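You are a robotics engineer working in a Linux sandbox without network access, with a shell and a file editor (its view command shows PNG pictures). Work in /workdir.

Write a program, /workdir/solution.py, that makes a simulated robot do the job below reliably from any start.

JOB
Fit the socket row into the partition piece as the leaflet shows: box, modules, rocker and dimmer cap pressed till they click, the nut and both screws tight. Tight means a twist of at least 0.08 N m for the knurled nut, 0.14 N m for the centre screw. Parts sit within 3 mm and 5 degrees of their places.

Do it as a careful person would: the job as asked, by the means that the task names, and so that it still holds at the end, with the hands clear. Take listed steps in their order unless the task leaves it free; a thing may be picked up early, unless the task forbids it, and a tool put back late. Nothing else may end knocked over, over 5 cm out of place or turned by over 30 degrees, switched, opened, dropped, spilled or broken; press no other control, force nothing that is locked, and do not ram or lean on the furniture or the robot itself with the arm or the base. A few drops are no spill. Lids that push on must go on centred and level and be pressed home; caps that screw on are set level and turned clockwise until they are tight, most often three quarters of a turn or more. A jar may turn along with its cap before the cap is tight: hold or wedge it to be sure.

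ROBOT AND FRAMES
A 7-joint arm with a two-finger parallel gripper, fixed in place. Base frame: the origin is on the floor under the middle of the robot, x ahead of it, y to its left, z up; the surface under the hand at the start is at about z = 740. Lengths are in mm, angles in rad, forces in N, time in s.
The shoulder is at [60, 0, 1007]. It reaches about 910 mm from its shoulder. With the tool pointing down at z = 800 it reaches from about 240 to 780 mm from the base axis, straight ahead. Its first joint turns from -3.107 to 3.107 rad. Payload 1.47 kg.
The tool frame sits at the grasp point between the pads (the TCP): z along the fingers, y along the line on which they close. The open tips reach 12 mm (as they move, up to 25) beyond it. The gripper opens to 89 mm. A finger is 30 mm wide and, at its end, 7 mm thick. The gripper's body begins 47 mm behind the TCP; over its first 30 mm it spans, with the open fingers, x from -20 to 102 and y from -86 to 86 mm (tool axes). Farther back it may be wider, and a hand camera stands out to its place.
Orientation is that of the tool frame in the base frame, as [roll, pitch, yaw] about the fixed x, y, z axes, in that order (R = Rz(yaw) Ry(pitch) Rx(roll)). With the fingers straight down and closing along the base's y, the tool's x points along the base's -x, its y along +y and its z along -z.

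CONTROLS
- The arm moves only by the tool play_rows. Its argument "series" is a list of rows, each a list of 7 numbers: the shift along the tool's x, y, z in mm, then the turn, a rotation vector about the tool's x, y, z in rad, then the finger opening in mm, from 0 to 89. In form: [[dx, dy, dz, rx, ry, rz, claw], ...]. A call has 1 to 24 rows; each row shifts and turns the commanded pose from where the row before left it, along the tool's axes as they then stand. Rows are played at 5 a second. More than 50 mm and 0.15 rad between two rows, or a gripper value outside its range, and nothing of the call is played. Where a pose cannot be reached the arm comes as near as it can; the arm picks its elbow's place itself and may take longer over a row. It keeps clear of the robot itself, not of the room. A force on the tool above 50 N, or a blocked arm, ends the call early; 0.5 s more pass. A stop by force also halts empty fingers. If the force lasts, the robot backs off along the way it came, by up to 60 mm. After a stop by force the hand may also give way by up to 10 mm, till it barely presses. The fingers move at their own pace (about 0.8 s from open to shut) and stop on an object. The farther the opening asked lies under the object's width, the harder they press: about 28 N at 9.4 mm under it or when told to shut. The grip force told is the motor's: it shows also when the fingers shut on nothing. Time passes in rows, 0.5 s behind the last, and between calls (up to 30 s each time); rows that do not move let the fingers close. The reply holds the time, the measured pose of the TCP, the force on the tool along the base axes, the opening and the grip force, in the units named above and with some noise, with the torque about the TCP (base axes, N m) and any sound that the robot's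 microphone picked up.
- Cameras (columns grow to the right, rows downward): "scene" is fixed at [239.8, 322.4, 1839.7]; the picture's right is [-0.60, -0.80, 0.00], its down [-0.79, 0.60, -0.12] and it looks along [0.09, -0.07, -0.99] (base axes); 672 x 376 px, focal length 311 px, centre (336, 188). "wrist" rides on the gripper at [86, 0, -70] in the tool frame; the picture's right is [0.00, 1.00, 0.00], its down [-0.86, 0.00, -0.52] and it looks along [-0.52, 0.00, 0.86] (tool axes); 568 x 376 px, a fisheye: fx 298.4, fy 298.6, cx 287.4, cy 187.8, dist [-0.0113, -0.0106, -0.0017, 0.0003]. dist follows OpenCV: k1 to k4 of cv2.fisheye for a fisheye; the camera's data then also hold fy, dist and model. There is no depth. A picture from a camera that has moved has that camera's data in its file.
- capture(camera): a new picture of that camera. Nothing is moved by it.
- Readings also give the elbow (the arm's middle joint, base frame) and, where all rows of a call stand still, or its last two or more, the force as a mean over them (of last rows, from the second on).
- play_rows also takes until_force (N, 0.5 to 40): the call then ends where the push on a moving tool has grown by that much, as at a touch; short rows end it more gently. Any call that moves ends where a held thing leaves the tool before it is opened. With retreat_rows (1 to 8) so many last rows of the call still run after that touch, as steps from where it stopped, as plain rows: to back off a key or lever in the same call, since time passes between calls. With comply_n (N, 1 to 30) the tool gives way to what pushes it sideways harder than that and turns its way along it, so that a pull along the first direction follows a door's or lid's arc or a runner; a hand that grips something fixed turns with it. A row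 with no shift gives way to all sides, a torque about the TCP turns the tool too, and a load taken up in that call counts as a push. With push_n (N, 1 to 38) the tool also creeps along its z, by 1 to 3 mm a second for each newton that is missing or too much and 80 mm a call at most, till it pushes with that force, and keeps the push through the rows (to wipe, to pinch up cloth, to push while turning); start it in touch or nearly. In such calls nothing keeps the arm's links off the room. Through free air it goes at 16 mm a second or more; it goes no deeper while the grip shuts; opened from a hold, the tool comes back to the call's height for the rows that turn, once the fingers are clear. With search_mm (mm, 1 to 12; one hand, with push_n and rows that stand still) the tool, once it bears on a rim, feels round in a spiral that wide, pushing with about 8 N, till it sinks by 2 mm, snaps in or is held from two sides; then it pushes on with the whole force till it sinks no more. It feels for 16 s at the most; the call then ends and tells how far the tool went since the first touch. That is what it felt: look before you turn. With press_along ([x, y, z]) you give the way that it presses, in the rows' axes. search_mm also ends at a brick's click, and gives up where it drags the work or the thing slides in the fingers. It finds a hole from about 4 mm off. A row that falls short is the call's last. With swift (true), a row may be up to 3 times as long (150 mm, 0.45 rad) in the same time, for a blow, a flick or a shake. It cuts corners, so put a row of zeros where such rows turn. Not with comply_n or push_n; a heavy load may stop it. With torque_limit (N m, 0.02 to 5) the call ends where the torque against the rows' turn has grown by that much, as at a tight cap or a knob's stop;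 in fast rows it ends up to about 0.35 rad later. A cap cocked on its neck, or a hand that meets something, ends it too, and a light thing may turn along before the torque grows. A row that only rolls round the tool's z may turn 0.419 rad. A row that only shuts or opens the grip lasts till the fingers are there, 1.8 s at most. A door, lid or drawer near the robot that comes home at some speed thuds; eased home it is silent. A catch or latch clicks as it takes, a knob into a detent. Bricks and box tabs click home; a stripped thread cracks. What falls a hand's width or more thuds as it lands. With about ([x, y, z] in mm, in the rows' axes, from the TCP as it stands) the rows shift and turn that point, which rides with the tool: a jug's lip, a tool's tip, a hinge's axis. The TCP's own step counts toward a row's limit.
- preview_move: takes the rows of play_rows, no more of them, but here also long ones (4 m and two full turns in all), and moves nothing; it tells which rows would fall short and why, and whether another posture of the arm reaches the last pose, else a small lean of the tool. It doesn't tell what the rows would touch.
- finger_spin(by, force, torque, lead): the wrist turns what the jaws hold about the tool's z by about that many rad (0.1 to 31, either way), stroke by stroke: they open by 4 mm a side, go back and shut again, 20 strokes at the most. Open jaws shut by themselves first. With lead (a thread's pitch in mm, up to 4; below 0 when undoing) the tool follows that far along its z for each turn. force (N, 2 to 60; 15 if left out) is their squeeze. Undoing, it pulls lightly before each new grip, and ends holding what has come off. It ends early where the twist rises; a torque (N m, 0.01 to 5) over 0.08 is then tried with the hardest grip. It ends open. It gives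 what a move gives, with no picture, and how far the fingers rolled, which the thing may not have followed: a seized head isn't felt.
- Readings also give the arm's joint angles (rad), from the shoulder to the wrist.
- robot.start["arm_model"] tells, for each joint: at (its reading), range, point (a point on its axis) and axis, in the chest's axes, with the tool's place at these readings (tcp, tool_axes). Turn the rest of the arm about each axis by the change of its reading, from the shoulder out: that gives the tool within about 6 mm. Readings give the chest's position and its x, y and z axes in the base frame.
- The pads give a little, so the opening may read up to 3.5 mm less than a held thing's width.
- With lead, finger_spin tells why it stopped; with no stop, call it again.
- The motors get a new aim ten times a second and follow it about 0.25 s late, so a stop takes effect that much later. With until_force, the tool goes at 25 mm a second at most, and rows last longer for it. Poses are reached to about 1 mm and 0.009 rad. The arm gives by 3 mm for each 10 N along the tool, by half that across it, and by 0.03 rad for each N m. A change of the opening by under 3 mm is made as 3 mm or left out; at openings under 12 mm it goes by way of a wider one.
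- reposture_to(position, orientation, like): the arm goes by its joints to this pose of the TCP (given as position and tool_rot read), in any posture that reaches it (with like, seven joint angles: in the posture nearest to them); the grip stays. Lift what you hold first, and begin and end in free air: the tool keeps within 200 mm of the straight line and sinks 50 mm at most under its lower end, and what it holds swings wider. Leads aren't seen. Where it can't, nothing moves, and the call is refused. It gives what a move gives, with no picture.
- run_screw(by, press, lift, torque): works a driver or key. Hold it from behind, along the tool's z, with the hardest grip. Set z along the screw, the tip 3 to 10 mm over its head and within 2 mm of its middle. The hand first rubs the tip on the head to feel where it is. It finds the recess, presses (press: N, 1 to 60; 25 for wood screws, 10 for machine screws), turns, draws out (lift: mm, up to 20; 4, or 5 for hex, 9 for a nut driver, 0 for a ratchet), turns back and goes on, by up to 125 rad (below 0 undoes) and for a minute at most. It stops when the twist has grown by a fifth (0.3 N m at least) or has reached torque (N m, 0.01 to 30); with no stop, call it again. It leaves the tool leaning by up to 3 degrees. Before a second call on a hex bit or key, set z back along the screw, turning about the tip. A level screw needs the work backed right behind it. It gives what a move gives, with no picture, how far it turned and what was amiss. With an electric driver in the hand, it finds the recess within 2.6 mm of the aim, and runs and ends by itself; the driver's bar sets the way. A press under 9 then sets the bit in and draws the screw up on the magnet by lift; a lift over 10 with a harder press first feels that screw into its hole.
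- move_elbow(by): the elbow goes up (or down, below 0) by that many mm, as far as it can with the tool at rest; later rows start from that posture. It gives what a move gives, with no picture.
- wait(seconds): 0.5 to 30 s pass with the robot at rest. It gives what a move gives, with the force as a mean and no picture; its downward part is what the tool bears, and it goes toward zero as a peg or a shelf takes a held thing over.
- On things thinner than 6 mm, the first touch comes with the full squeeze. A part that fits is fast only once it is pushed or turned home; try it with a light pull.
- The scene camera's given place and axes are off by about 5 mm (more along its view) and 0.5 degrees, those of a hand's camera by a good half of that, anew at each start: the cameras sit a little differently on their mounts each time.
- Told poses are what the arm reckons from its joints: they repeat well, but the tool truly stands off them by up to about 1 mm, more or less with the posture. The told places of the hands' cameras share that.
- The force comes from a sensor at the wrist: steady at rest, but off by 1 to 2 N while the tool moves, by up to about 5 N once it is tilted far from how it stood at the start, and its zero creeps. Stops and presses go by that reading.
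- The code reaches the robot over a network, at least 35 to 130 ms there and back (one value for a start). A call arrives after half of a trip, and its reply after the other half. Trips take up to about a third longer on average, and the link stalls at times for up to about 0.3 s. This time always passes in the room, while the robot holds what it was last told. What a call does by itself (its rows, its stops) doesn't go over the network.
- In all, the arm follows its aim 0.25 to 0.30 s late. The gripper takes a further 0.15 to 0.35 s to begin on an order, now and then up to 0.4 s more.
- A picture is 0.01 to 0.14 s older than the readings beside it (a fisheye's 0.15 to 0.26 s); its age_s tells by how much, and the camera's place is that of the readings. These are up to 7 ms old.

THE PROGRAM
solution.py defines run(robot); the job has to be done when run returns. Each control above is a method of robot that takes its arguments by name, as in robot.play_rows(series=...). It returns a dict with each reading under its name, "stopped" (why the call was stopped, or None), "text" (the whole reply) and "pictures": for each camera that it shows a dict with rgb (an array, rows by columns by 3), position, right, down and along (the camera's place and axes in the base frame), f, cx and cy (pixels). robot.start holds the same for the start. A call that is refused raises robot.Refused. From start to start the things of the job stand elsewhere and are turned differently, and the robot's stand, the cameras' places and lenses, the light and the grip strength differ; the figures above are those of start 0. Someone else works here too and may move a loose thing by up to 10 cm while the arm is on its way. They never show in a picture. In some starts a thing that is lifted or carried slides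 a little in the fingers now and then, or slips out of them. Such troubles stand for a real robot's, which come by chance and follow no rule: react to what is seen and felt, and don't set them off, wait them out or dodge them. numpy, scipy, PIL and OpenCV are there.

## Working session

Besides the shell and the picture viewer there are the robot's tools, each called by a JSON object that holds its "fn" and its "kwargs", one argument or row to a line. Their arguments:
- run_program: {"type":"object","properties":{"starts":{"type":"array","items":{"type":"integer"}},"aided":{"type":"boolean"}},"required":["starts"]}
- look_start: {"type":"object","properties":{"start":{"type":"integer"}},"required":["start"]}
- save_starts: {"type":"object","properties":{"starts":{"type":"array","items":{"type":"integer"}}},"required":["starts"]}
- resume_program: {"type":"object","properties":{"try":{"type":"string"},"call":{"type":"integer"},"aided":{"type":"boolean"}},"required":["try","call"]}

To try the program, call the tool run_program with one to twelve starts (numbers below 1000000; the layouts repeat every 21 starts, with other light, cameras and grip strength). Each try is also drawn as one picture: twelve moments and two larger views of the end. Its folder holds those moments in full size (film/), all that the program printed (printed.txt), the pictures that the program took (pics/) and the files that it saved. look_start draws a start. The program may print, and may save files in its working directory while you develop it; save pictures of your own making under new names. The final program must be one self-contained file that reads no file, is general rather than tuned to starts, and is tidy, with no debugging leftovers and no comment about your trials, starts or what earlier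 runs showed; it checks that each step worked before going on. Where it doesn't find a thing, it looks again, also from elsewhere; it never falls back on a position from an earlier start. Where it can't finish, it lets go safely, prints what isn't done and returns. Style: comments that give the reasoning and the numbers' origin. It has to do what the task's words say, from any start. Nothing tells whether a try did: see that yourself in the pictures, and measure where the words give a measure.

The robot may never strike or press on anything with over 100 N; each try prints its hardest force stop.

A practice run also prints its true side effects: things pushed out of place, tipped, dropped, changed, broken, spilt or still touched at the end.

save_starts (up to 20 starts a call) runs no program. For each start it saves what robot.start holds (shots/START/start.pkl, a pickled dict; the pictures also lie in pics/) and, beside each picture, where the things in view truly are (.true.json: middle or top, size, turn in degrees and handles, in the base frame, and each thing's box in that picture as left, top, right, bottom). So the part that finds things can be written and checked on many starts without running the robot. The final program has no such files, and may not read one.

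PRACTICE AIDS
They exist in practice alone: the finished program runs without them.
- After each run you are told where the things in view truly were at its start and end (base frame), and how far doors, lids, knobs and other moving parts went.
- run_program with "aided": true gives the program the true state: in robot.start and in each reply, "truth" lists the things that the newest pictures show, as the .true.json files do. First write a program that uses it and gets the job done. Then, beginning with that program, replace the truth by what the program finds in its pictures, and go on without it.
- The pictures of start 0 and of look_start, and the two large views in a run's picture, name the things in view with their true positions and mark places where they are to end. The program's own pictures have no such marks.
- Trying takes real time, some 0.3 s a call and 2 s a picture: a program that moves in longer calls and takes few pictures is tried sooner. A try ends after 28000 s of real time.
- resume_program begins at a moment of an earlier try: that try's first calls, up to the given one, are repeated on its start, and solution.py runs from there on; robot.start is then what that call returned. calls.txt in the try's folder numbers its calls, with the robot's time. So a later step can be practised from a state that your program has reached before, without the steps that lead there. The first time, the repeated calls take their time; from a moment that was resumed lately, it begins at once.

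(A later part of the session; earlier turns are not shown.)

```bash
cd /workdir && cat src/f_hand.py; grep -l "press_along.*0.64" runs/0[56][0-9]*/trace.txt runs/07*/trace.txt | head -20
```

```text
# ---------------------------------------------------------------- planning grips

class Grip:
    """A way to hold a part: the tool in the part's frame, and the width between the pads. Pads that
    come with a skew need more room, span, until they have turned the part square. The hand comes and
    goes along out. fits: the part can be fitted so. cost counts against a grip that serves less well."""

    def __init__(self, tool, width, span, cost, out=UP, skew=0., fits=False):
        self.tool, self.width, self.span, self.cost = tool, width, span, cost
        self.out, self.skew, self.fits = out, skew, fits

    def backed(self, by):
        return pose(by * self.out) @ self.tool


def from_above(headings, width, low, fits=True, x=0., tilt=0., skew=0., span=None, cost=0.):
    """Grips on an upright part, by the camera's heading in its frame and by how high over its foot
    the fingertips end. A lean about the closing line keeps the pads flat on the part and brings
    the wrist nearer; then the pads' low corner is set on the middle."""
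    span, grips = span or width / np.cos(skew * DEG) + 30 * np.tan(abs(skew * DEG)), []
    for heading, lean, slide in product(headings, (0, 12, 24, 36, 48, -12, -24), (0, 8, -8)):
        angle, plain = (tilt + lean) * DEG, fits and not (lean or slide or skew)
        ends = pose((slide + 22 * np.sin(angle), 0, low + 15 * abs(np.sin(angle))), (0, -angle, 0))
        tool = flat(x, 0, 0, (heading + skew) * DEG) @ ends @ DOWN @ pose((0, 0, -tip(width)))
        extra = 10 * (not plain) + 10 * abs(lean * DEG) + abs(slide) / 4 + 20 * (span / width - 1)
        grips.append(Grip(tool, width, span, cost + extra, skew=skew * DEG, fits=plain))
    return grips


# Headings: the fingers close across the row, along it, on any side, or all round.
ACROSS, ALONG, SIDES, ROUND = (0, 180), (90, 270), (0, 90, 180, 270), range(0, 360, 15)


def square(width, low, across_fits=True, cost=0.):
    return [grip for headings, skew in product((ACROSS, ALONG), (0, -15, 15, -30, 30))
            for grip in from_above(headings, width, low, headings == ALONG or across_fits, skew=skew, cost=cost)]


# The more of a part is between the pads the better it holds, so flat parts are gripped down
# to the bench. A cover that lies on the frame leaves room only for a higher grip.
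DEEP = 0.4
HIGH_GRIP = {"socket cover": 7, "data cover": 7, "rocker": 7, "dimmer cover": 3}
MODULES = [name for name in SHAPES if "module" in name]
GRIPS = {
    # The box hangs level from its middle divider; outside it the fingers would meet the board.
    "box": from_above(ALONG, 2, 20),
    # A module's block offers the pads only 5 mm, so it is rather carried by its plate. Across
    # the row the fingers would land on the box's pins when they hold the block.
    **dict.fromkeys(MODULES, from_above(ACROSS, 70, 13) + square(BLOCK, PLATE + 1.5, False, 12)),
    "frame": from_above(ACROSS, 81, 0.8) + from_above(ALONG, 24, DEEP, False),
    **{name: square(COVER, DEEP) + square(COVER, low, cost=12) for name, low in HIGH_GRIP.items()},
    "nut": from_above(ROUND, 21, DEEP), "cap": from_above(ROUND, 36, 4),
    # The head goes in the pads' corner, so that the shank stands clear of the fingers' side.
    # The tilt keeps the box on the hand's back off the frame when the screw is stood up.
    "screw": from_above([0], HEAD, 0, x=13.5, tilt=-5)
    + [grip for heading in ROUND for grip in from_above([heading], HEAD, 1, False, -3, span=HEAD + 8 * abs(np.sin(heading * DEG)))],
    # The driver often stands too far out for an upright hand. From the side the camera also sees its pad.
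    "driver": [grip for tilt in (-30, -35, -40) for grip in from_above(ALONG, 42, 172, tilt=tilt)]}
GRIPS["dimmer module"] = GRIPS["dimmer module"] + from_above(SIDES, BUSH, BLOCK_TOP + 1.5, False, cost=5)


def faces(headings, width, length, low, high, span=None):
    """Pairs of opposite faces: the frame between them with its y across, their distance, and their size."""
    return [(flat(0, 0, (low + high) / 2, heading * DEG), width, span or width, length, high - low) for heading in headings]


# By these a part can be pinched however it lies.
FACES = {
    "box": faces(ALONG, 2, 60, 3, RIM - 3) + faces(ACROSS, 67, 60, 0, RIM, 73)
    + [(pose((0, 0, RIM / 2), (side * np.pi / 2, 0, 0)), RIM, RIM, 40, 73) for side in (-1, 1)],
    "frame": faces(ALONG, 24, 46, 0, LEDGE) + faces(ACROSS, 81, 60, 0, FRAME_TOP),
    **dict.fromkeys(MODULES, faces(SIDES, 70, 70, PLATE - 1.5, PLATE) + faces(SIDES, BLOCK, BLOCK, PLATE, PLATE + 6)
                    + faces(ACROSS, 38, 38, 0, PLATE - 4) + faces(ALONG, 38, 38, 0, PLATE - 4, BLOCK)),
    **{name: faces(SIDES, COVER, COVER, 0, SHAPES[name].height) for name in HIGH_GRIP},
    "nut": faces(ROUND, 21, 2, 0, 9), "cap": faces(ROUND, 36, 2, 0, 20), "screw": [], "driver": faces(SIDES, 42, 30, 140, 200)}


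def rests(shape):
    """The ways to put a part on the bench, each with its roll from upright in degrees. Let go with
    a small roll it falls upright; else it lands on a side from which the next grip rights it."""
    headings = ROUND if shape.round else SIDES if shape.length == shape.width else ACROSS
    turned = [(0, np.eye(4))] + [(roll, pose(turn=(roll * DEG, 0, 0)) @ flat(0, 0, 0, heading * DEG))
                                 for roll, heading in product((20, 35, 50, 65, 80, 90, 100, 120, 150, 180), headings)]
    return np.array([roll for roll, _ in turned]), np.array([raised(T, -lowest(T @ shape.solids)) for _, T in turned])


def possible(rest, tool, width):
    """Which of these rests leave the hand over the bench. Leaning by more than 63 degrees it would bring the wrist down on it."""
    T = rest @ tool
    solids = T[:, None] @ hand(width)
    return ((solids[..., 2, 3] - np.abs(solids[..., 2, :3]).sum(-1)).min(1) > -1) & (T[:, 2, 2] < -0.45)


def pinches(name, at):
    """Grips from every side on a part that lies so, given over the bench. They cost the more, the
    farther from upright the part would have to be put down, and the less of it the pads cover."""
    rolls, rest = rests(shape_of(name))
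    for (frame, width, span, length, height), lean in product(FACES[kind_of(name)], range(0, 360, 10)):
        axes = frame @ pose(turn=(0, lean * DEG, 0)) @ DOWN
        steep = -(at @ axes)[2, 2]
        if steep < 0.45:
            continue
        face = apply(frame, np.mgrid[-1:1:21j, 0:1, -1:1:9j].reshape(3, -1).T * (length / 2, 0, height / 2))
        for slide in (0, 8, -8, 16, -16):
            middle = axes @ pose((slide, 0, -tip(width)))
            deepest = min(16, (lowest(at @ middle @ hand(width)) - 0.5) / steep)
            for depth in deepest - np.r_[0:17:2, 22, 30]:
                tool = middle @ pose((0, 0, depth))
                # A pad is 28 mm wide and long, and begins 3 mm from the fingertip.
                x, _, z = apply(inv(tool), face).T
                within = 14 - np.maximum(np.abs(x), np.abs(z - tip(width) + 17))
                if within.max() > 2:
                    roll = rolls[possible(rest, tool, width)].min(initial=200)
                    lever = norm(face[within > 0].mean(0) - frame[:3, 3])
                    yield Grip(tool, width, span, 20 + roll / 3 + 20 / within.max() + lever / 4 + 3 * (1 - steep), -tool[:3, 2])


HOVER = 90.       # the tool looks from this far over a grip; the fingertips then clear the partition
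NEAR = 40.        # and from this far it comes straight at the part


class Planner(Bench):
    """Finds ways to get at a part. It moves nothing."""

    def reachable(self, T, *rises):
        q = self.chain.solve(T)
        return q is not None and all(self.chain.solve(raised(T, rise), q) is not None for rise in rises)

    def elbow_room(self, T, solids):
        """Whether the arm reaches a pose, can rise from it, and touches nothing there."""
        if not self.reachable(T, HOVER):
            return False
        links = self.links(self.chain.solve(T))
        return min(clearance(links, solids), lowest(links) - self.level) > 0

    def play_left(self, T, opening, width, solids, out=UP):
        """The least gap round the hand while it comes at a grip and shuts."""
        moving = np.concatenate([T @ pose((0, 0, tip(width) - tip(opening))) @ fingers(opening), T @ hand_body(opening)])
        way = [0 * out, 8 * out, 20 * out, NEAR * out, NEAR * out + 25 * UP]
        return clearance(np.concatenate([pose(back) @ moving for back in way]), solids, 6.)

    def in_opening(self, name):
        shaft = self.at["partition"] @ block(SLOT[0], SLOT[1], 0, BOARD)[None]
        return clearance(self.at[name] @ shape_of(name).solids, shaft) < 0

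    def grips(self, name, at):
        """The grips with room for the hand on a part that lies so, the cheapest first, each with its opening."""
        solids, own = self.solids(name), at @ shape_of(name).solids
        grips = GRIPS[kind_of(name)] if upright(at) else []
        if not self.stands(at):
            grips = grips + list(pinches(name, raised(at, -self.level)))
        options = [(grip.cost, order, grip, None) for order, grip in enumerate(grips)]
        heapq.heapify(options)
        while options:
            cost, order, grip, opening = heapq.heappop(options)
            if opening:
                yield grip, opening
                continue
            T, out = at @ grip.tool, at[:3, :3] @ grip.out
            if lowest(T @ hand(grip.width)) < self.level - 1 or clearance(T @ fingers(grip.width), solids, 1.) < 0.5:
                continue
            # The play is shared between the part's side of the fingers and the other.
            gap, opening = max((min(self.play_left(T, opening, grip.width, solids, out), (opening - grip.span) / 2 - 1.5,
                                    6 if grip.out is UP else self.play_left(T, opening, grip.width, own, out) - 1.5), opening)
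                               for opening in {min(89, grip.span + 2 * margin) for margin in (8, 5, 3)})
            if gap > 0.5 and self.elbow_room(T, solids) and self.reachable(at @ grip.backed(NEAR), HOVER - NEAR):
                heapq.heappush(options, (cost + 4 / gap + 0.1 * abs(self.chain.solve(T)[6]), order, grip, opening))

    def way_out(self, name, grip):
        """The tool's poses that take a part up to over the board, or None. A part that reaches
        under the board is first slid clear; one in the opening is turned square to it."""
        W, T, solids, tool = self.at["partition"], raised(self.at[name], 2), self.solids(name), grip.tool
        moving = np.concatenate([shape_of(name).solids, tool @ hand(grip.width)])
        board, (x, y) = W @ SHAPES["partition"].solids, (inv(W) @ T)[:2, 3]
        turn = wrap(yaw_of(inv(W) @ T), np.pi / 2) * (not shape_of(name).round and name not in SCREWS)
        centred = [W @ flat(to, 0, 0, -turn) @ pose((-x, -y, 0)) @ inv(W) @ T
                   for to in (np.clip(x, -80, 80), x) if self.in_opening(name)]
        aside = [W @ pose((far * np.cos(a), far * np.sin(a), 0)) @ inv(W) @ T
                 for far in (4, 8, 14, 22, 35, 50, 70) for a in np.arange(8) * np.pi / 4]
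        least = min(1, clearance(T @ moving, solids)) - 0.1

        def slides(ends):
            for end in ends:
                way = [between(T, end, share) for share in np.linspace(0, 1, 2 + int(norm((end - T)[:3, 3]) / 4))]
                if clearance(np.concatenate([P @ moving for P in way]), solids) > least and self.reachable(end @ tool, HOVER):
                    yield way

        # A part that leans on the board has no gap to it to begin with, and one that hangs
        # in the opening is guided by it as far as the hand gives.
        give = 3 if lowest(T @ shape_of(name).solids) > self.level + 7 else 0.3
        for wanted in (2.5, 0.3, min(0.3, clearance(T @ moving, board) - give)):
            for way in slides([T, *centred, *aside]):
                if clearance(np.concatenate([raised(way[-1], rise) @ moving for rise in range(0, 64, 8)]), board) > wanted:
                    return [P @ tool for P in way]
        for way in slides(centred):
            way += self.thread(way[-1], moving, solids)
            if way[-1][2, 3] > self.level + BOARD and self.reachable(way[-1] @ tool, 20):
                return [P @ tool for P in way]
        return None

    def thread(self, T, moving, solids):
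        """A module's plate is wider than the opening, so it has to come out tipped about the
        row. Of the ways over a lattice of rise, side step and tip, the widest is taken."""
        axis = self.at["partition"] @ pose((0, 0, PLATE))
        queue, seen = [(-2., 0, 0, (0, 0, 0), [])], {(0, 0, 0)}
        while queue:
            tightness, _, _, here, way = heapq.heappop(queue)
            if here[0] * 3 > BOARD + 25:
                return way
            for step in ((1, 0, 0), (0, 1, 0), (0, -1, 0), (0, 0, 1), (0, 0, -1)):
                rise, side, tipped = there = tuple(np.add(here, step))
                if there not in seen and abs(side) <= 6 and abs(tipped) <= 10:
                    seen.add(there)
                    P = axis @ pose((0, 1.5 * side, 3 * rise), (5 * tipped * DEG, 0, 0)) @ inv(axis) @ T
                    gap = min(clearance(P @ moving, solids, 2.), lowest(P @ moving) - self.level + 1)
                    if gap > 0.3:
                        heapq.heappush(queue, (max(tightness, -gap), -rise, len(way), there, way + [P]))
        return []

    def plan_grip(self, name, failed=()):
        """The cheapest grip from which the part can be taken out and its opening, or None.
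        Grips like those that have failed are tried last."""
        def tried(plan):
            offs = [inv(tool) @ plan[0].tool for tool in failed]
            return sum(norm(turn_of(off)) < 0.3 and norm(off[:3, 3]) < 3 for off in offs) > 1

        plans = sorted(islice(self.grips(name, self.at[name]), 12), key=tried)
        return next((plan for plan in plans if self.way_out(name, plan[0])), None)

    def plan_rake(self, name):
        """Where shut fingers come down behind a part that has no room round it, and by what
        they push it to where it has. They lean over the part so as to reach under the board;
        where even so they cannot get behind it, they come down on top and drag it."""
        T, solids = self.at[name], self.solids(name)
        own = T @ shape_of(name).solids
        least = min(1, clearance(own, solids)) - 0.1
        strokes = []
        for length, heading in product((45, 70, 100), range(0, 360, 30)):
            ahead = flat(*own[:, :2, 3].mean(0), self.level, yaw_of(self.at["partition"]) + heading * DEG)
            push = length * ahead[:3, 0]
            if clearance(np.concatenate([pose(push * share) @ own for share in np.linspace(0, 1, 6)]), solids) > least \
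                    and self.on_bench(pose(push) @ T) and next(self.grips(name, pose(0.8 * push) @ T), None):
                strokes.append((ahead, push))
        for short, aside, (ahead, push) in product(range(0, 32, 4), (0, 8, -8, 16, -16), strokes):
            tool = self.behind(own, solids, ahead @ pose((0, aside, 0)), push, short)
            if tool is not None:
                return tool, push
        raise Trouble(f"there is no room to grip the {name}")

    def behind(self, own, solids, ahead, push, short):
        """The pose of shut fingers, so far short of a part's back, that leaves the most room for a push."""
        best, widest, shut = None, 1., hand(0)
        for lean, side in product((0, 12, 24, 35, 40, 45), (90, -90)):
            tool = ahead @ pose(turn=(0, lean * DEG, 0)) @ flat(0, 0, 0, side * DEG) @ DOWN @ pose((0, 0, -tip(0)))
            tool = raised(tool, self.level + 1.5 - lowest(tool @ shut))
            while clearance(tool @ shut, own, 3.) < 2:
                tool = pose(-ahead[:3, 0]) @ tool
            tool = landed = pose(short * ahead[:3, 0]) @ tool
            while clearance(landed @ shut, own, 3.) < -1:
                landed = landed @ pose((0, 0, -1))
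            if clearance(pose(3 * ahead[:3, 0]) @ landed @ shut, own, 3.) > 0:
                continue
            way = [landed @ pose((0, 0, -back)) for back in range(0, 120, 10)]
            way += [pose(push * share) @ landed for share in (0.5, 1)]
            gap = clearance(np.concatenate([P @ shut for P in way]), solids, 4.)
            if gap > widest and all(self.reachable(P) for P in (tool, *way[-3:])):
                best, widest = tool, gap
        return best

    def free_spot(self, taken=None):
        """A pose for the held part, as near upright as the grip allows, where it is easy to grip
        again and away from a spot that is taken; or None."""
        name, solids, shape, width = self.held, self.solids(), shape_of(self.held), self.arm.width
        places = [self.at["partition"] @ pose((x, y, 0)) for x in range(-360, 361, 20) for y in range(-170, 171, 20)
                  if abs(x) > 170 or abs(y) > 75]
        places = [place for place in places if taken is None or norm((place - taken)[:2, 3]) > 70]
        places = sorted(filter(self.on_bench, places), key=lambda place: abs(self.chain.polar(place)[0] - 420))
        sites = [place @ flat(0, 0, 0, yaw * DEG) for place, yaw in product(places, range(0, 360, 45))]
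        tool, (rolls, rest) = inv(self.in_hand), rests(shape)
        good = possible(rest, tool, self.gripped) | (rolls == 0) * self.grip.fits
        for roll in np.unique(rolls[good]):
            # Of rests with the same roll the one is taken where the hand stands steepest.
            lying = min(rest[good & (rolls == roll)], key=lambda T: (T @ tool)[2, 2])
            fallen = flat(0, 0, 0, yaw_of(lying))
            ground = np.concatenate([lying @ shape.solids, fallen @ shape.solids])
            gaps = np.digitize([clearance(site @ ground, solids, 26.) for site in sites], (6, 14, 25))
            for index in np.argsort(-gaps, kind="stable")[:np.count_nonzero(gaps)]:
                at = sites[index] @ lying
                if self.play_left(at @ tool, width + 16, width, solids, at[:3, :3] @ self.grip.out) > 5 \
                        and self.elbow_room(at @ tool, solids) and abs(self.chain.solve(at @ tool)[6]) < 2.5 \
                        and self.easy_to_fit(name, sites[index] @ fallen, solids):
                    return at
        return None

    def easy_to_fit(self, name, at, solids):
        return any(self.play_left(at @ grip.tool, min(89, grip.width + 16), grip.width, solids) > 5
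                   and self.reachable(at @ grip.tool, HOVER) for grip in GRIPS[kind_of(name)] if grip.fits)
runs/053_start67/trace.txt
runs/053_start69/trace.txt
runs/053_start70/trace.txt
runs/053_start71/trace.txt
runs/053_start72/trace.txt
runs/053_start73/trace.txt
runs/053_start74/trace.txt
runs/053_start75/trace.txt
runs/053_start76/trace.txt
runs/053_start77/trace.txt
runs/053_start78/trace.txt
runs/055_start79/trace.txt
runs/055_start81/trace.txt
runs/055_start82/trace.txt
runs/055_start85/trace.txt
runs/055_start88/trace.txt
runs/055_start89/trace.txt
runs/055_start90/trace.txt
runs/056_start100/trace.txt
runs/056_start62/trace.txt
```

```bash
cd /workdir && for f in $(grep -l "^rake" runs/0[4-7][0-9]*/trace.txt); do echo "== $f"; grep -A9 "^rake" $f | grep -E "^rake|until_force" | sed -E "s/'press_along': \[[^]]*\]//" | cut -c1-230; done; grep -h "^at " runs/070_start135/trace.txt
```

```text
== runs/044_start23/trace.txt
rake nut [ 0.17 45.    0.  ] 30.000000000000004
  #67 rows18 {'until_force': 4} t 124.3 [500.5, -121.2, 783.7] F [-0.4, -0.1, -0.3] w 0.0 22.6 j3 -0.06 
  #68 rows10 {'until_force': 3} t 127.0 [500.5, -131.3, 766.9] F [-0.3, 0.2, 0.1] w 0.0 22.7 j3 -0.08 
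  #70 rows15 {'until_force': 10} t 131.4 [500.3, -86.3, 767.6] F [-0.6, -1.4, 2.4] w 0.0 22.6 j3 -0.03 
== runs/044_start30/trace.txt
rake first screw [ 0.37 70.    0.  ] 39.99999999999999
  #84 rows18 {'until_force': 4} t 164.8 [492.6, -177.8, 779.0] F [-0.3, 0.2, 0.1] w 0.0 22.9 j3 -0.10 
  #85 rows11 {'until_force': 3} t 167.5 [493.6, -187.1, 768.8] F [-0.3, 0.3, 0.1] w 0.0 22.6 j3 -0.11 stopped in row 10: FORCE
  #87 rows24 {'until_force': 10} t 173.9 [493.2, -116.4, 766.4] F [-0.1, 0.2, 0.2] w 0.0 23.5 j3 -0.03 
== runs/044_start33/trace.txt
rake nut [ 31.55 -32.09   0.  ] 24.000000000000004
  #68 rows18 {'until_force': 4} t 131.4 [353.8, 415.5, 785.8] F [0.3, 0.7, -0.6] w 0.0 21.4 j3 0.09 
  #69 rows11 {'until_force': 3} t 134.2 [348.9, 421.7, 766.8] F [0.1, 0.8, -0.7] w 0.0 21.8 j3 0.11 
  #71 rows16 {'until_force': 10} t 138.9 [380.1, 389.9, 767.2] F [0.1, 0.8, -0.8] w 0.0 21.5 j3 0.08 
== runs/045_start44/trace.txt
rake nut [ 0.01 45.    0.  ] 29.99999999999998
  #67 rows18 {'until_force': 4} t 123.8 [500.5, -121.1, 783.8] F [0.1, -0.2, 0.4] w 0.0 22.9 j3 -0.05 
  #68 rows10 {'until_force': 3} t 126.4 [500.6, -130.6, 766.9] F [0.0, -0.3, 0.4] w 0.0 22.5 j3 -0.07 
  #70 rows15 {'until_force': 10} t 130.8 [501.1, -85.7, 766.4] F [-0.2, -1.6, 2.4] w 0.0 22.5 j3 -0.02 
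== runs/045_start48/trace.txt
rake rocker [  0.06 -45.     0.  ] 29.99999999999998
  #68 rows18 {'until_force': 4} t 134.0 [491.3, 152.0, 782.8] F [0.3, 0.4, 0.4] w 0.0 20.0 j3 0.09 
  #69 rows10 {'until_force': 3} t 136.6 [490.6, 161.9, 765.9] F [-0.1, 0.8, 0.2] w 0.0 19.7 j3 0.12 
  #71 rows15 {'until_force': 10} t 141.0 [490.9, 116.1, 765.5] F [0.0, 0.6, 0.2] w 0.0 20.3 j3 0.07 
== runs/045_start51/trace.txt
rake first screw [-0.23 70.    0.  ] 39.99999999999999
  #86 rows18 {'until_force': 4} t 158.2 [493.8, -177.9, 779.5] F [-0.8, 0.4, 0.5] w 0.0 22.6 j3 -0.08 
  #87 rows11 {'until_force': 3} t 161.1 [494.7, -187.6, 769.1] F [-0.8, 0.9, 2.3] w 0.0 22.8 j3 -0.09 stopped in row 11: FORCE
  #89 rows24 {'until_force': 10} t 167.3 [493.4, -115.9, 767.0] F [-0.8, 1.4, 4.3] w 0.0 22.5 j3 -0.01 
== runs/046_start51/trace.txt
rake first screw [-0.16 70.    0.  ] 39.99999999999999
  #88 rows19 {'until_force': 4} t 165.2 [494.1, -177.9, 780.1] F [-0.6, 0.9, 0.4] w 0.0 22.9 j3 -0.06 
  #89 rows11 {'until_force': 3} t 168.1 [495.4, -188.0, 769.2] F [-1.0, 0.8, 3.3] w 0.0 22.9 j3 -0.08 stopped in row 11: FORCE
  #91 rows24 {'until_force': 10} t 170.1 [494.8, -183.6, 768.0] F [-1.1, 0.9, 2.8] w 0.0 0.1 j3 -0.07 stops so far: 1, the hardest at 50 N | stopped in row 4: the force on the tool passed its limit at 50 N (the readings are from a
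rake first screw [-0.16 70.    0.  ] 35.00000000000001
  #113 rows18 {'until_force': 4} t 209.2 [495.7, -177.3, 781.4] F [-0.6, 0.8, 0.3] w 0.0 20.4 j3 -0.09 stops so far: 1, the hardest at 50 N
  #114 rows11 {'until_force': 3} t 212.1 [495.9, -187.5, 769.2] F [-0.7, 0.5, 0.8] w 0.0 19.8 j3 -0.11 stops so far: 1, the hardest at 50 N | stopped in row 11: FORCE
  #116 rows24 {'until_force': 10} t 218.3 [495.6, -117.0, 767.3] F [-0.5, -1.7, 4.6] w 0.0 20.2 j3 -0.04 stops so far: 1, the hardest at 50 N
== runs/047_start44/trace.txt
rake nut [ 0.01 45.    0.  ] 29.99999999999998
  #67 rows19 {'until_force': 4} t 130.4 [500.8, -120.2, 784.1] F [0.2, -0.3, 0.4] w 0.0 22.4 j3 -0.04 
  #68 rows11 {'until_force': 3} t 133.2 [500.5, -130.7, 766.5] F [0.1, -0.2, 0.6] w 0.0 22.9 j3 -0.06 
  #70 rows15 {'until_force': 10} t 137.5 [500.3, -85.8, 767.0] F [0.0, -1.6, 2.9] w 0.0 22.9 j3 -0.01 
== runs/047_start48/trace.txt
rake rocker [  0.08 -45.     0.  ] 29.99999999999998
  #69 rows19 {'until_force': 4} t 130.8 [491.0, 152.1, 783.0] F [-0.3, 0.6, -0.1] w 0.0 21.2 j3 0.06 
  #70 rows11 {'until_force': 3} t 133.6 [490.8, 161.8, 765.3] F [0.0, 0.6, 0.2] w 0.0 21.0 j3 0.08 
  #72 rows16 {'until_force': 10} t 138.4 [491.4, 116.1, 766.1] F [0.0, 0.6, 0.2] w 0.0 21.0 j3 0.03 
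== runs/048_start51/trace.txt
rake first screw [-0.18 70.    0.  ] 40.00000000000001
  #89 rows18 {'until_force': 4} t 186.8 [496.0, -177.9, 779.8] F [-0.5, 0.8, 0.9] w 0.0 22.5 j3 -0.07 
  #90 rows11 {'until_force': 3} t 189.5 [496.6, -187.8, 769.0] F [-1.0, 0.2, 1.7] w 0.0 22.8 j3 -0.09 stopped in row 11: FORCE
  #92 rows24 {'until_force': 10} t 195.7 [495.5, -116.8, 767.0] F [-0.7, 0.6, 0.5] w 0.0 22.5 j3 -0.00 
== runs/049_start54/trace.txt
rake nut [ 31.76 -31.88   0.  ] 24.000000000000004
  #69 rows18 {'until_force': 4} t 120.0 [353.9, 414.5, 785.1] F [-0.4, -0.2, -0.2] w 0.0 22.7 j3 0.10 
  #70 rows11 {'until_force': 3} t 122.8 [348.1, 419.8, 766.7] F [0.0, 0.1, 0.0] w 0.0 22.6 j3 0.12 
  #72 rows16 {'until_force': 10} t 127.4 [379.7, 388.3, 766.8] F [-0.6, 0.2, 0.2] w 0.0 22.5 j3 0.09 
== runs/049_start65/trace.txt
rake nut [-0.04 45.    0.  ] 29.99999999999999
  #67 rows18 {'until_force': 4} t 124.3 [500.4, -120.0, 783.3] F [0.4, -0.2, -0.1] w 0.0 22.8 j3 -0.04 
  #68 rows10 {'until_force': 3} t 126.9 [499.7, -129.6, 765.5] F [0.4, -0.2, 0.0] w 0.0 23.0 j3 -0.07 
  #70 rows15 {'until_force': 10} t 131.5 [500.1, -84.5, 766.5] F [0.4, -0.3, 0.1] w 0.0 22.7 j3 -0.01 
== runs/053_start69/trace.txt
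rake rocker [  0.12 -45.     0.  ] 30.000000000000004
  #69 rows18 {'until_force': 4} t 127.8 [491.4, 152.6, 783.3] F [0.6, -0.9, 0.5] w 0.0 21.3 j3 0.07 
  #70 rows10 {'until_force': 3} t 130.5 [491.8, 162.1, 766.0] F [0.6, -1.0, 0.6] w 0.0 20.6 j3 0.09 
  #72 rows15 {'until_force': 10} t 135.2 [492.1, 116.4, 766.2] F [0.5, -0.7, 0.6] w 0.0 21.3 j3 0.04 
== runs/053_start72/trace.txt
rake second screw [ 0.07 70.    0.  ] 39.99999999999999
  #89 rows18 {'until_force': 4} t 165.4 [495.0, -177.9, 779.3] F [0.5, 0.2, 0.0] w 0.0 22.6 j3 -0.10 
  #90 rows11 {'until_force': 3} t 168.2 [495.1, -187.7, 768.9] F [0.6, 0.0, 0.9] w 0.0 22.8 j3 -0.11 stopped in row 11: FORCE
  #92 rows24 {'until_force': 10} t 174.6 [494.9, -118.0, 767.2] F [0.3, -0.2, 4.0] w 0.0 22.9 j3 -0.03 
== runs/053_start75/trace.txt
rake nut [ 31.82 -31.82   0.  ] 24.000000000000004
  #69 rows18 {'until_force': 4} t 130.0 [353.4, 415.6, 785.0] F [0.2, 0.1, 0.5] w 0.0 22.7 j3 0.12 
  #70 rows11 {'until_force': 3} t 132.8 [348.4, 420.8, 766.5] F [0.0, 0.2, 0.3] w 0.0 22.4 j3 0.10 
  #72 rows15 {'until_force': 10} t 137.3 [380.6, 388.5, 767.1] F [0.0, 0.1, 0.1] w 0.0 22.6 j3 0.07 
== runs/055_start83/trace.txt
rake cap [ -0.08 -45.    -0.  ] 29.99999999999998
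  #69 rows19 {'until_force': 4} t 126.5 [504.0, 4.2, 783.4] F [-0.9, -1.4, -0.4] w 0.0 22.8 j3 0.07 
  #70 rows11 {'until_force': 3} t 127.7 [504.2, 4.9, 782.4] F [-2.1, -0.6, 0.3] w 0.0 22.6 j3 0.07 stopped in row 3: FORCE
  #72 rows15 {'until_force': 10} t 130.0 [504.2, 2.2, 781.9] F [-3.2, -0.1, 2.7] w 0.0 22.6 j3 0.07 stopped in row 4: FORCE
rake cap [ -0.08 -45.    -0.  ] 29.99999999999998
  #101 rows19 {'until_force': 4} t 194.4 [504.7, -2.6, 783.6] F [-1.2, -1.4, -0.6] w 0.0 23.2 j3 0.04 
  #102 rows10 {'until_force': 3} t 195.7 [504.5, -1.7, 782.6] F [-1.3, -0.6, 0.2] w 0.0 22.1 j3 0.04 stopped in row 3: FORCE
  #104 rows15 {'until_force': 10} t 197.9 [505.0, -5.8, 782.2] F [-1.9, -3.9, 2.1] w 0.0 22.6 j3 0.04 stopped in row 4: FORCE
rake cap [ -0.08 -45.    -0.  ] 29.99999999999998
  #133 rows19 {'until_force': 4} t 256.9 [504.5, -5.7, 784.0] F [-0.9, -1.1, -0.6] w 0.0 21.9 j3 0.03 
  #134 rows11 {'until_force': 3} t 258.1 [504.3, -5.7, 782.7] F [-0.8, -1.2, -0.8] w 0.0 22.3 j3 0.03 stopped in row 3: FORCE
  #136 rows16 {'until_force': 10} t 261.4 [504.9, -27.6, 782.4] F [-0.5, -3.6, 1.5] w 0.0 21.9 j3 0.01 stopped in row 9: FORCE
== runs/055_start86/trace.txt
rake nut [ 0.22 45.    0.  ] 30.000000000000004
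  #67 rows18 {'until_force': 4} t 125.0 [499.7, -119.8, 784.0] F [-0.1, -0.2, -0.2] w 0.0 22.6 j3 -0.04 
  #68 rows10 {'until_force': 3} t 127.6 [499.5, -129.8, 766.8] F [-0.1, 0.0, -0.4] w 0.0 22.7 j3 -0.07 
  #70 rows15 {'until_force': 10} t 132.1 [500.1, -84.3, 766.6] F [0.1, -1.3, 2.5] w 0.0 22.7 j3 -0.01 
== runs/055_start90/trace.txt
rake rocker [ -0.01 -45.    -0.  ] 29.99999999999998
  #69 rows19 {'until_force': 4} t 124.7 [491.9, 151.4, 783.6] F [0.2, -0.2, -0.2] w 0.0 21.5 j3 0.07 
  #70 rows10 {'until_force': 3} t 127.3 [492.2, 161.7, 765.8] F [0.0, -0.2, -0.2] w 0.0 20.9 j3 0.09 
  #72 rows15 {'until_force': 10} t 131.8 [492.0, 115.7, 766.2] F [0.2, -0.1, -0.3] w 0.0 21.5 j3 0.04 
== runs/056_start62/trace.txt
rake cap [ -0.12 -45.    -0.  ] 29.99999999999998
  #69 rows19 {'until_force': 4} t 130.1 [504.0, 4.7, 783.9] F [0.0, -0.3, 0.3] w 0.0 20.7 j3 0.08 
  #70 rows10 {'until_force': 3} t 131.4 [503.6, 5.1, 781.8] F [0.0, -0.1, 0.2] w 0.0 20.8 j3 0.08 stopped in row 3: FORCE
  #72 rows15 {'until_force': 10} t 134.3 [504.0, -10.6, 781.5] F [-1.6, -1.9, 3.9] w 0.0 20.4 j3 0.06 stopped in row 7: FORCE
rake cap [ -0.12 -45.    -0.  ] 29.99999999999998
  #101 rows19 {'until_force': 4} t 192.1 [503.9, -8.7, 782.8] F [0.1, 0.1, 0.5] w 0.0 20.3 j3 0.03 
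  #102 rows10 {'until_force': 3} t 193.5 [504.1, -7.3, 781.6] F [-1.0, 1.1, 1.4] w 0.0 20.0 j3 0.04 stopped in row 3: FORCE
  #104 rows15 {'until_force': 10} t 195.8 [504.0, -12.0, 781.1] F [-0.6, -0.8, 1.8] w 0.0 20.3 j3 0.03 stopped in row 4: FORCE
== runs/056_start93/trace.txt
rake second screw [ 0.07 70.    0.  ] 39.99999999999999
  #89 rows18 {'until_force': 4} t 156.3 [495.4, -178.7, 781.1] F [0.0, 0.6, 0.2] w 0.0 20.6 j3 -0.10 
  #90 rows11 {'until_force': 3} t 159.0 [495.9, -188.1, 770.4] F [-0.1, 1.0, 1.4] w 0.0 20.0 j3 -0.11 stopped in row 10: FORCE
  #92 rows24 {'until_force': 10} t 161.8 [495.2, -170.0, 769.1] F [0.3, 0.1, 3.1] w 0.0 0.0 j3 -0.09 stops so far: 1, the hardest at 50 N | stopped in row 8: the force on the tool passed its limit at 50 N (the readings are from af
rake second screw [ 0.04 45.    0.  ] 30.000000000000004
  #117 rows18 {'until_force': 4} t 194.1 [493.3, -175.4, 784.4] F [0.0, 0.6, -0.1] w 0.0 22.6 j3 -0.09 stops so far: 1, the hardest at 50 N
  #118 rows10 {'until_force': 3} t 196.7 [493.6, -185.2, 767.0] F [-0.4, 0.4, 0.0] w 0.0 22.7 j3 -0.11 stops so far: 1, the hardest at 50 N
  #120 rows16 {'until_force': 10} t 201.3 [493.5, -139.6, 767.5] F [0.0, 0.1, 0.5] w 0.0 22.8 j3 -0.06 stops so far: 1, the hardest at 50 N
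== runs/056_start96/trace.txt
rake nut [ 31.75 -31.89   0.  ] 24.000000000000004
  #72 rows18 {'until_force': 4} t 131.6 [354.2, 415.3, 785.5] F [0.0, 0.3, 0.0] w 0.0 21.4 j3 0.09 
  #73 rows11 {'until_force': 3} t 134.4 [348.2, 421.3, 766.6] F [0.3, 0.4, 0.3] w 0.0 20.9 j3 0.11 
  #75 rows16 {'until_force': 10} t 139.0 [380.2, 389.0, 767.1] F [0.3, 0.6, -0.1] w 0.0 21.4 j3 0.08 
== runs/057_start96/trace.txt
rake nut [ 49.39 -49.6    0.  ] 45.00000000000001
  #131 rows18 {'until_force': 4} t 238.3 [336.2, 433.5, 777.7] F [0.0, -0.1, -0.3] w 0.0 21.9 j3 0.06 
  #132 rows10 {'until_force': 3} t 240.5 [329.9, 440.0, 769.3] F [0.2, 0.4, -0.1] w 0.0 21.6 j3 0.07 stopped in row 8: FORCE
  #134 rows24 {'until_force': 10} t 246.7 [378.9, 392.6, 769.4] F [-2.3, 2.1, 6.0] w 0.0 21.2 j3 0.01 
== runs/058_start96/trace.txt
rake nut [ 49.39 -49.6    0.  ] 45.00000000000001
  #131 rows18 {'until_force': 4} t 238.4 [336.9, 433.6, 777.9] F [0.3, 0.0, -0.1] w 0.0 21.4 j3 0.08 
  #132 rows10 {'until_force': 3} t 240.6 [330.2, 439.4, 769.4] F [0.3, 0.5, 0.1] w 0.0 21.5 j3 0.09 stopped in row 8: FORCE
  #133 rows24 {'until_force': 10, 'push_n': 5, } t 246.0 [362.6, 407.7, 769.2] F [-1.5, 1.5, 4.1] w 0.0 22.0 j3 0.05 
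  #134 rows12 {'until_force': 10, 'push_n': 5, } t 249.0 [378.7, 392.1, 769.5] F [-1.6, 2.3, 4.9] w 0.0 21.2 j3 0.03 
== runs/059_start93/trace.txt
rake second screw [ 0.07 70.    0.  ] 39.99999999999999
  #89 rows18 {'until_force': 4} t 156.5 [495.2, -178.1, 781.1] F [0.1, 0.5, -0.1] w 0.0 20.1 j3 -0.09 
  #90 rows11 {'until_force': 3} t 159.2 [496.1, -188.0, 770.5] F [-0.1, 0.6, 0.7] w 0.0 20.8 j3 -0.11 stopped in row 10: FORCE
  #91 rows24 {'until_force': 10, 'push_n': 5, } t 164.6 [495.8, -143.0, 768.4] F [0.0, -2.0, 4.6] w 0.0 20.7 j3 -0.06 
  #92 rows12 {'until_force': 10, 'push_n': 5, } t 167.6 [495.9, -119.8, 768.4] F [0.6, -1.9, 4.3] w 0.0 20.4 j3 -0.03 
== runs/060_start104/trace.txt
rake cap [  0.08 -45.     0.  ] 24.000000000000004
  #69 rows18 {'until_force': 4} t 134.4 [503.7, 5.7, 784.9] F [-0.4, -0.1, 0.0] w 0.0 20.9 j3 0.09 
  #70 rows11 {'until_force': 3} t 137.3 [503.7, 14.2, 766.8] F [0.1, 0.1, 0.3] w 0.0 21.1 j3 0.11 
  #71 rows23 {'until_force': 10} t 142.5 [503.8, -31.6, 767.2] F [0.1, 0.2, 0.4] w 0.0 21.3 j3 0.06 
== runs/060_start107/trace.txt
rake nut [-0. 45.  0.] 24.000000000000004
  #69 rows18 {'until_force': 4} t 131.9 [499.9, -122.7, 784.9] F [0.5, -0.4, -0.2] w 0.0 22.4 j3 -0.06 
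  #70 rows11 {'until_force': 3} t 134.7 [500.0, -131.1, 766.5] F [0.2, 0.1, -0.1] w 0.0 22.5 j3 -0.08 
  #71 rows23 {'until_force': 10} t 140.0 [500.5, -86.2, 766.5] F [0.1, -0.2, 0.1] w 0.0 22.7 j3 -0.04 
== runs/060_start111/trace.txt
rake rocker [ -0.13 -45.    -0.  ] 24.00000000000002
  #69 rows18 {'until_force': 4} t 136.4 [492.0, 154.8, 784.9] F [0.6, 0.0, 0.0] w 0.0 22.5 j3 0.07 
  #70 rows11 {'until_force': 3} t 139.2 [492.4, 163.1, 767.0] F [0.4, 0.2, -0.2] w 0.0 22.1 j3 0.10 
  #71 rows23 {'until_force': 10} t 144.5 [492.1, 117.8, 766.7] F [0.7, 0.2, -0.3] w 0.0 22.7 j3 0.05 
== runs/063_start114/trace.txt
rake first screw [ 0.16 70.    0.  ] 35.00000000000001
  #89 rows18 {'until_force': 4} t 160.8 [495.6, -182.4, 781.9] F [0.4, 0.1, 0.5] w 0.0 21.2 j3 -0.12 
  #90 rows11 {'until_force': 3} t 163.4 [496.1, -190.6, 770.2] F [0.5, -0.1, 1.5] w 0.0 21.7 j3 -0.13 stopped in row 10: FORCE
  #91 rows24 {'until_force': 10, 'push_n': 5, } t 168.8 [496.0, -143.6, 768.5] F [0.7, -1.5, 4.6] w 0.0 21.8 j3 -0.08 
  #92 rows11 {'until_force': 10, 'push_n': 5, } t 171.5 [495.6, -121.4, 768.6] F [0.4, -2.2, 5.1] w 0.0 21.5 j3 -0.06 
== runs/063_start117/trace.txt
rake nut [ 31.98 -31.66   0.  ] 24.000000000000004
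  #72 rows18 {'until_force': 4} t 136.1 [353.2, 415.8, 785.2] F [-0.1, 0.2, 0.2] w 0.0 22.0 j3 0.11 
  #73 rows11 {'until_force': 3} t 138.9 [347.0, 421.1, 766.7] F [-0.1, 0.4, 0.3] w 0.0 22.6 j3 0.12 
  #74 rows23 {'until_force': 10} t 144.1 [379.6, 389.2, 766.6] F [-0.1, 0.4, 0.1] w 0.0 22.2 j3 0.07 
== runs/063_start125/trace.txt
rake cap [ -0.05 -45.    -0.  ] 24.00000000000002
  #69 rows18 {'until_force': 4} t 128.2 [503.4, 5.3, 785.2] F [0.1, -0.1, 0.5] w 0.0 20.9 j3 0.09 
  #70 rows11 {'until_force': 3} t 130.9 [503.4, 13.3, 766.4] F [0.3, 0.0, 0.5] w 0.0 21.4 j3 0.10 
  #71 rows23 {'until_force': 10} t 136.2 [503.7, -31.8, 766.3] F [0.0, 0.0, 0.5] w 0.0 21.7 j3 0.05 
== runs/069_start114/trace.txt
rake first screw [ 0.16 70.    0.  ] 35.00000000000001
  #89 rows18 {'until_force': 4} t 163.0 [495.7, -182.0, 782.1] F [0.5, 0.1, 0.8] w 0.0 21.8 j3 -0.12 
  #90 rows11 {'until_force': 3} t 165.7 [496.2, -191.0, 770.5] F [0.3, 0.0, 1.4] w 0.0 21.6 j3 -0.13 stopped in row 11: FORCE
  #91 rows24 {'until_force': 10, 'push_n': 5, } t 171.1 [495.5, -143.3, 768.0] F [0.5, -2.5, 5.0] w 0.0 21.9 j3 -0.08 
  #92 rows11 {'until_force': 10, 'push_n': 5, } t 173.8 [495.1, -120.5, 768.5] F [0.6, -1.4, 3.9] w 0.0 22.1 j3 -0.06 
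== runs/070_start128/trace.txt
rake nut [ 0.22 45.    0.  ] 24.000000000000004
  #67 rows18 {'until_force': 4} t 127.8 [499.7, -123.6, 784.4] F [0.8, 1.6, 0.2] w 0.0 20.4 j3 -0.07 
  #68 rows11 {'until_force': 3} t 130.7 [499.1, -131.8, 766.7] F [0.8, 1.6, 0.3] w 0.0 20.6 j3 -0.09 
  #69 rows23 {'until_force': 10} t 135.9 [500.4, -86.3, 767.3] F [1.0, 1.0, 0.6] w 0.0 21.2 j3 -0.04 
== runs/070_start132/trace.txt
rake rocker [ -0.17 -45.    -0.  ] 39.99999999999999
  #69 rows18 {'until_force': 4} t 129.1 [492.2, 148.6, 780.7] F [-0.1, 0.2, -0.3] w 0.0 21.3 j3 0.05 
  #70 rows11 {'until_force': 3} t 132.0 [492.3, 161.4, 765.4] F [-0.1, 0.0, -0.6] w 0.0 21.8 j3 0.07 
  #71 rows23 {'until_force': 10} t 137.2 [493.0, 116.2, 765.4] F [-0.6, 1.5, 3.3] w 0.0 21.4 j3 0.02 
== runs/070_start135/trace.txt
rake first screw [-0.15 70.    0.  ] 40.00000000000001
  #91 rows18 {'until_force': 4} t 176.0 [495.0, -178.4, 780.0] F [0.1, 0.0, -0.6] w 0.0 22.5 j3 -0.08 
  #92 rows11 {'until_force': 3} t 178.8 [496.1, -187.7, 769.7] F [-0.6, 0.1, 0.4] w 0.0 22.6 j3 -0.10 stopped in row 10: FORCE
  #93 rows24 {'until_force': 10, 'push_n': 5, } t 184.3 [495.1, -141.4, 767.2] F [-0.1, -2.4, 4.4] w 0.0 22.7 j3 -0.04 
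  #94 rows12 {'until_force': 10, 'push_n': 5, } t 185.9 [494.4, -133.9, 767.5] F [-0.6, 1.2, 3.5] w 0.0 0.0 j3 -0.03 stops so far: 1, the hardest at 50 N | stopped in row 5: the force on the tool passed its limit at 50 N (the read
at partition [0. 0. 0.] 0
at leaflet [ 27.98 205.22  -0.86] 0
at tool block [-440.54  100.41   -0.66] 179
at driver [-440.54  100.41   -0.66] 179
at box [ -23.15 -152.96    0.18] 171
at frame [-233.1  -24.3   -0. ] 88
at dimmer module [ 206.63 -156.54   -0.92] 106
at data module [ 318.1  -160.74   -0.76] 177
at power module [346.74 186.81  -0.11] 26
at switch module [269.08 -56.15  -0.49] 92
at socket cover [-331.98 -150.78   -1.01] 89
at data cover [-330.39   21.66   -0.46] 90
at dimmer cover [-351.16  -51.03    0.3 ] 88
at rocker [-311.    267.08   -1.07] 27
at cap [-2.52 10.39  0.76] 0
at nut [362.3  -52.02  -0.32] 0
at hand driver [-427.35 -100.95   -0.57] 81
at strip [300.44  67.6   -0.2 ] 0
at first screw [130.56  -2.05   0.  ] -35
at second screw [126.99 146.39   0.  ] 36
```

```bash
cd /workdir && for s in 128 136; do echo "=== $s"; grep -B45 -A3 "TROUBLE.*come down" runs/070_start$s/trace.txt | grep -vE "^   fit" | sed -E "s/'press_along': \[[^]]*\]//" | cut -c1-170 | tail -42; done
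```

```text
=== 128
led -1 1 [ 0.03 -0.88  2.4 ] [0.  2.2 8.6]
  #635 rows2  t 990.1 [494.8, -118.5, 842.6] F [0.1, 2.9, 7.5] w 54.7 28.1 j3 -0.64 
led -1 1 [-0.59 -0.07  1.5 ] [0.7 2.6 7.7]
  #636 rows2  t 991.1 [494.6, -118.5, 842.7] F [2.2, 3.6, 6.3] w 54.7 27.9 j3 -0.64 
led -1 1 [-0.55  0.06  1.6 ] [2.8 3.3 6.5]
  #637 rows2  t 992.2 [494.7, -118.5, 842.6] F [-0.1, 1.7, 6.8] w 54.7 28.1 j3 -0.64 
led -1 1 [-0.57  0.01  1.5 ] [0.5 1.4 7. ]
  #638 rows2  t 993.2 [494.9, -118.5, 842.5] F [-1.9, 0.9, 7.1] w 54.7 27.8 j3 -0.64 
led -1 1 [-0.61 -0.1   1.4 ] [-1.3  0.6  7.3]
  #639 rows2  t 994.3 [495.0, -118.4, 842.4] F [-1.6, -1.1, 7.2] w 54.7 27.6 j3 -0.64 
led -1 1 [-0.57 -0.22  1.3 ] [-1.  -1.4  7.4]
  #640 rows2  t 995.3 [495.1, -118.2, 842.1] F [-3.6, -1.6, 8.1] w 54.7 28.2 j3 -0.64 
led -1 1 [-0.39 -0.3   1.  ] [-3.  -1.9  8.3]
  #641 rows2  t 996.4 [495.3, -117.0, 844.1] F [-0.7, 0.3, 0.0] w 54.7 27.2 j3 -0.65 
  #642 rows8 {'until_force': 5} t 998.0 [495.3, -117.0, 841.2] F [-0.9, 0.5, 0.6] w 54.7 28.2 j3 -0.64 stopped in row 5: FORCE
landed 8.136416539011748 [106.95   0.36  78.19]
  #643 rows4  t 999.4 [495.9, -116.8, 842.4] F [-6.3, 4.3, 9.4] w 54.7 28.5 j3 -0.65 
  #644 rows2  t 1000.5 [495.8, -116.8, 842.5] F [-2.9, 2.3, 8.4] w 54.7 27.9 j3 -0.65 
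led 1 1 [-0.33 -1.21  1.33] [-2.3  2.   8.6]
  #645 rows2  t 1001.5 [495.7, -116.7, 842.7] F [-1.4, 1.1, 7.7] w 54.7 27.9 j3 -0.65 
led 1 1 [-0.3  -1.19  1.54] [-0.8  0.8  7.9]
  #646 rows2  t 1002.6 [494.8, -116.3, 842.8] F [0.6, -0.6, 6.1] w 54.7 28.2 j3 -0.65 
led 1 1 [ 0.17 -0.44  1.64] [ 1.2 -0.9  6.3]
  #647 rows2  t 1003.6 [494.1, -115.8, 842.9] F [0.6, -0.5, 6.1] w 54.7 28.0 j3 -0.65 
led 1 1 [0.78 0.16 1.74] [ 1.2 -0.8  6.3]
  #648 rows2  t 1004.6 [494.0, -115.8, 843.0] F [2.0, -1.3, 5.5] w 54.7 27.9 j3 -0.65 
led 1 1 [0.8  0.19 1.84] [ 2.6 -1.6  5.7]
  #649 rows2  t 1005.7 [494.0, -115.9, 842.9] F [0.8, 0.0, 5.6] w 54.7 28.1 j3 -0.65 
led 1 1 [0.7  0.28 1.74] [ 1.4 -0.3  5.8]
  #650 rows2  t 1006.7 [494.2, -115.8, 842.7] F [-1.9, 0.3, 6.7] w 54.7 27.6 j3 -0.65 
led 1 1 [0.84 0.18 1.53] [-1.3  0.   6.9]
  #651 rows2  t 1007.8 [494.6, -116.2, 842.4] F [-2.9, 1.1, 8.0] w 54.7 27.7 j3 -0.65 
led 1 1 [ 0.42 -0.1   1.23] [-2.3  0.8  8.2]
  #652 rows2  t 1008.8 [495.6, -116.5, 842.4] F [-3.9, 1.9, 8.7] w 54.7 27.9 j3 -0.65 
led 1 1 [ 0.   -1.01  1.23] [-3.3  1.6  8.9]
  #653 rows2  t 1009.9 [495.4, -116.8, 843.6] F [-0.5, 0.0, -0.1] w 54.7 27.9 j3 -0.64 
  #654 rows8 {'until_force': 5} t 1011.5 [495.8, -116.7, 840.7] F [-0.9, -0.1, 0.7] w 54.7 28.4 j3 -0.64 stopped in row 5: FORCE
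landed 7.636416539011748 [106.6    0.82  77.69]
TROUBLE the dimmer cover does not come down on the frame
== saved trouble654 at call 654
  #655 rows6  t 1013.3 [495.4, -117.4, 920.9] F [-1.0, 0.4, -0.1] w 54.7 28.2 j3 -0.65 
  #656 rows6  t 1016.5 [504.8, -5.9, 904.4] F [-0.8, 0.0, -0.3] w 54.7 27.7 j3 -0.51 
=== 136
led -1 1 [ 0.88 -0.51  1.63] [0.1 2.6 6.9]
  #524 rows2  t 921.1 [493.6, -75.3, 842.9] F [2.0, 1.6, 5.9] w 54.9 28.0 j3 -0.24 
led -1 1 [-0.14  0.57  1.83] [1.4 2.4 6.1]
  #525 rows2  t 922.2 [493.3, -76.3, 842.9] F [1.9, 1.8, 5.9] w 54.9 27.7 j3 -0.24 
led -1 1 [-1.07  1.04  1.83] [1.3 2.6 6.1]
  #526 rows2  t 923.2 [493.2, -76.3, 842.8] F [1.7, -0.6, 5.5] w 54.9 27.5 j3 -0.24 
led -1 1 [-1.1   1.12  1.73] [1.1 0.2 5.7]
  #527 rows2  t 924.2 [493.3, -76.4, 842.7] F [0.3, -0.9, 6.3] w 54.9 27.5 j3 -0.24 
led -1 1 [-1.21  1.13  1.62] [-0.3 -0.1  6.5]
  #528 rows2  t 925.2 [493.6, -76.3, 842.6] F [-0.8, -2.7, 7.1] w 54.9 27.9 j3 -0.24 
led -1 1 [-1.22  0.86  1.52] [-1.4 -1.9  7.3]
  #529 rows2  t 926.2 [494.5, -75.0, 842.5] F [-0.8, -2.8, 6.9] w 54.9 27.3 j3 -0.24 
led -1 1 [-0.12 -0.26  1.42] [-1.4 -2.   7.1]
  #530 rows2  t 927.2 [494.2, -73.6, 844.2] F [0.8, -0.9, -0.2] w 54.9 27.6 j3 -0.23 
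  #531 rows7 {'until_force': 5} t 928.8 [494.5, -73.9, 840.9] F [0.8, -0.7, 0.3] w 54.9 27.9 j3 -0.23 stopped in row 5: FORCE
landed 7.232890932294367 [-36.06   0.05  77.21]
  #532 rows4  t 930.2 [496.1, -74.7, 842.5] F [-0.8, -0.1, 6.8] w 54.9 27.9 j3 -0.23 
  #533 rows2  t 931.2 [496.2, -74.7, 842.5] F [-0.8, -1.5, 8.4] w 54.9 27.9 j3 -0.23 
led 1 1 [-1.51 -1.98  1.63] [-1.4 -0.7  8.6]
  #534 rows2  t 932.2 [496.0, -74.6, 842.6] F [1.1, -2.6, 7.5] w 54.9 27.6 j3 -0.23 
led 1 1 [-1.45 -1.9   1.74] [ 0.5 -1.8  7.7]
  #535 rows2  t 933.2 [494.9, -73.7, 843.0] F [2.0, -2.8, 7.2] w 54.9 28.0 j3 -0.23 
led 1 1 [-0.37 -1.    2.14] [ 1.4 -2.   7.4]
  #536 rows2  t 934.2 [493.5, -72.8, 842.3] F [2.1, -1.7, 6.3] w 54.9 28.2 j3 -0.23 
led 1 1 [0.77 0.29 1.43] [ 1.5 -0.9  6.5]
  #537 rows2  t 935.3 [492.2, -72.1, 842.2] F [2.2, -1.4, 6.3] w 54.9 27.8 j3 -0.23 
led 1 1 [1.74 1.44 1.33] [ 1.6 -0.6  6.5]
  #538 rows2  t 936.3 [492.3, -72.1, 842.0] F [0.0, -0.4, 7.0] w 54.9 27.4 j3 -0.23 
led 1 1 [1.77 1.44 1.13] [-0.6  0.4  7.2]
  #539 rows2  t 937.3 [492.8, -72.6, 841.8] F [-1.3, 0.4, 7.6] w 54.9 28.1 j3 -0.23 
led 1 1 [1.21 1.1  0.92] [-1.9  1.2  7.8]
  #540 rows2  t 938.3 [493.9, -72.8, 841.8] F [-1.3, 0.3, 7.7] w 54.9 27.1 j3 -0.23 
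led 1 1 [0.82 0.06 0.92] [-1.9  1.1  7.9]
  #541 rows2  t 939.3 [494.5, -73.2, 841.7] F [-1.4, 0.3, 7.6] w 54.9 27.9 j3 -0.23 
led 1 1 [ 0.31 -0.46  0.82] [-2.   1.1  7.8]
  #542 rows2  t 940.3 [494.1, -74.1, 843.1] F [0.7, -0.9, -0.2] w 54.9 27.7 j3 -0.23 
  #543 rows7 {'until_force': 5} t 941.8 [495.2, -74.0, 840.7] F [0.8, -0.6, 0.1] w 54.9 27.8 j3 -0.23 stopped in row 5: FORCE
landed 7.0328909322944355 [-35.85   0.68  77.01]
TROUBLE the data cover does not come down on the frame
== saved trouble543 at call 543
  #544 rows6  t 943.6 [493.6, -73.8, 920.7] F [0.9, -0.8, -0.5] w 54.9 27.4 j3 -0.23 
  #545 rows6  t 947.6 [455.6, -176.4, 892.0] F [0.7, -0.5, -0.3] w 54.9 27.8 j3 -0.34 
```

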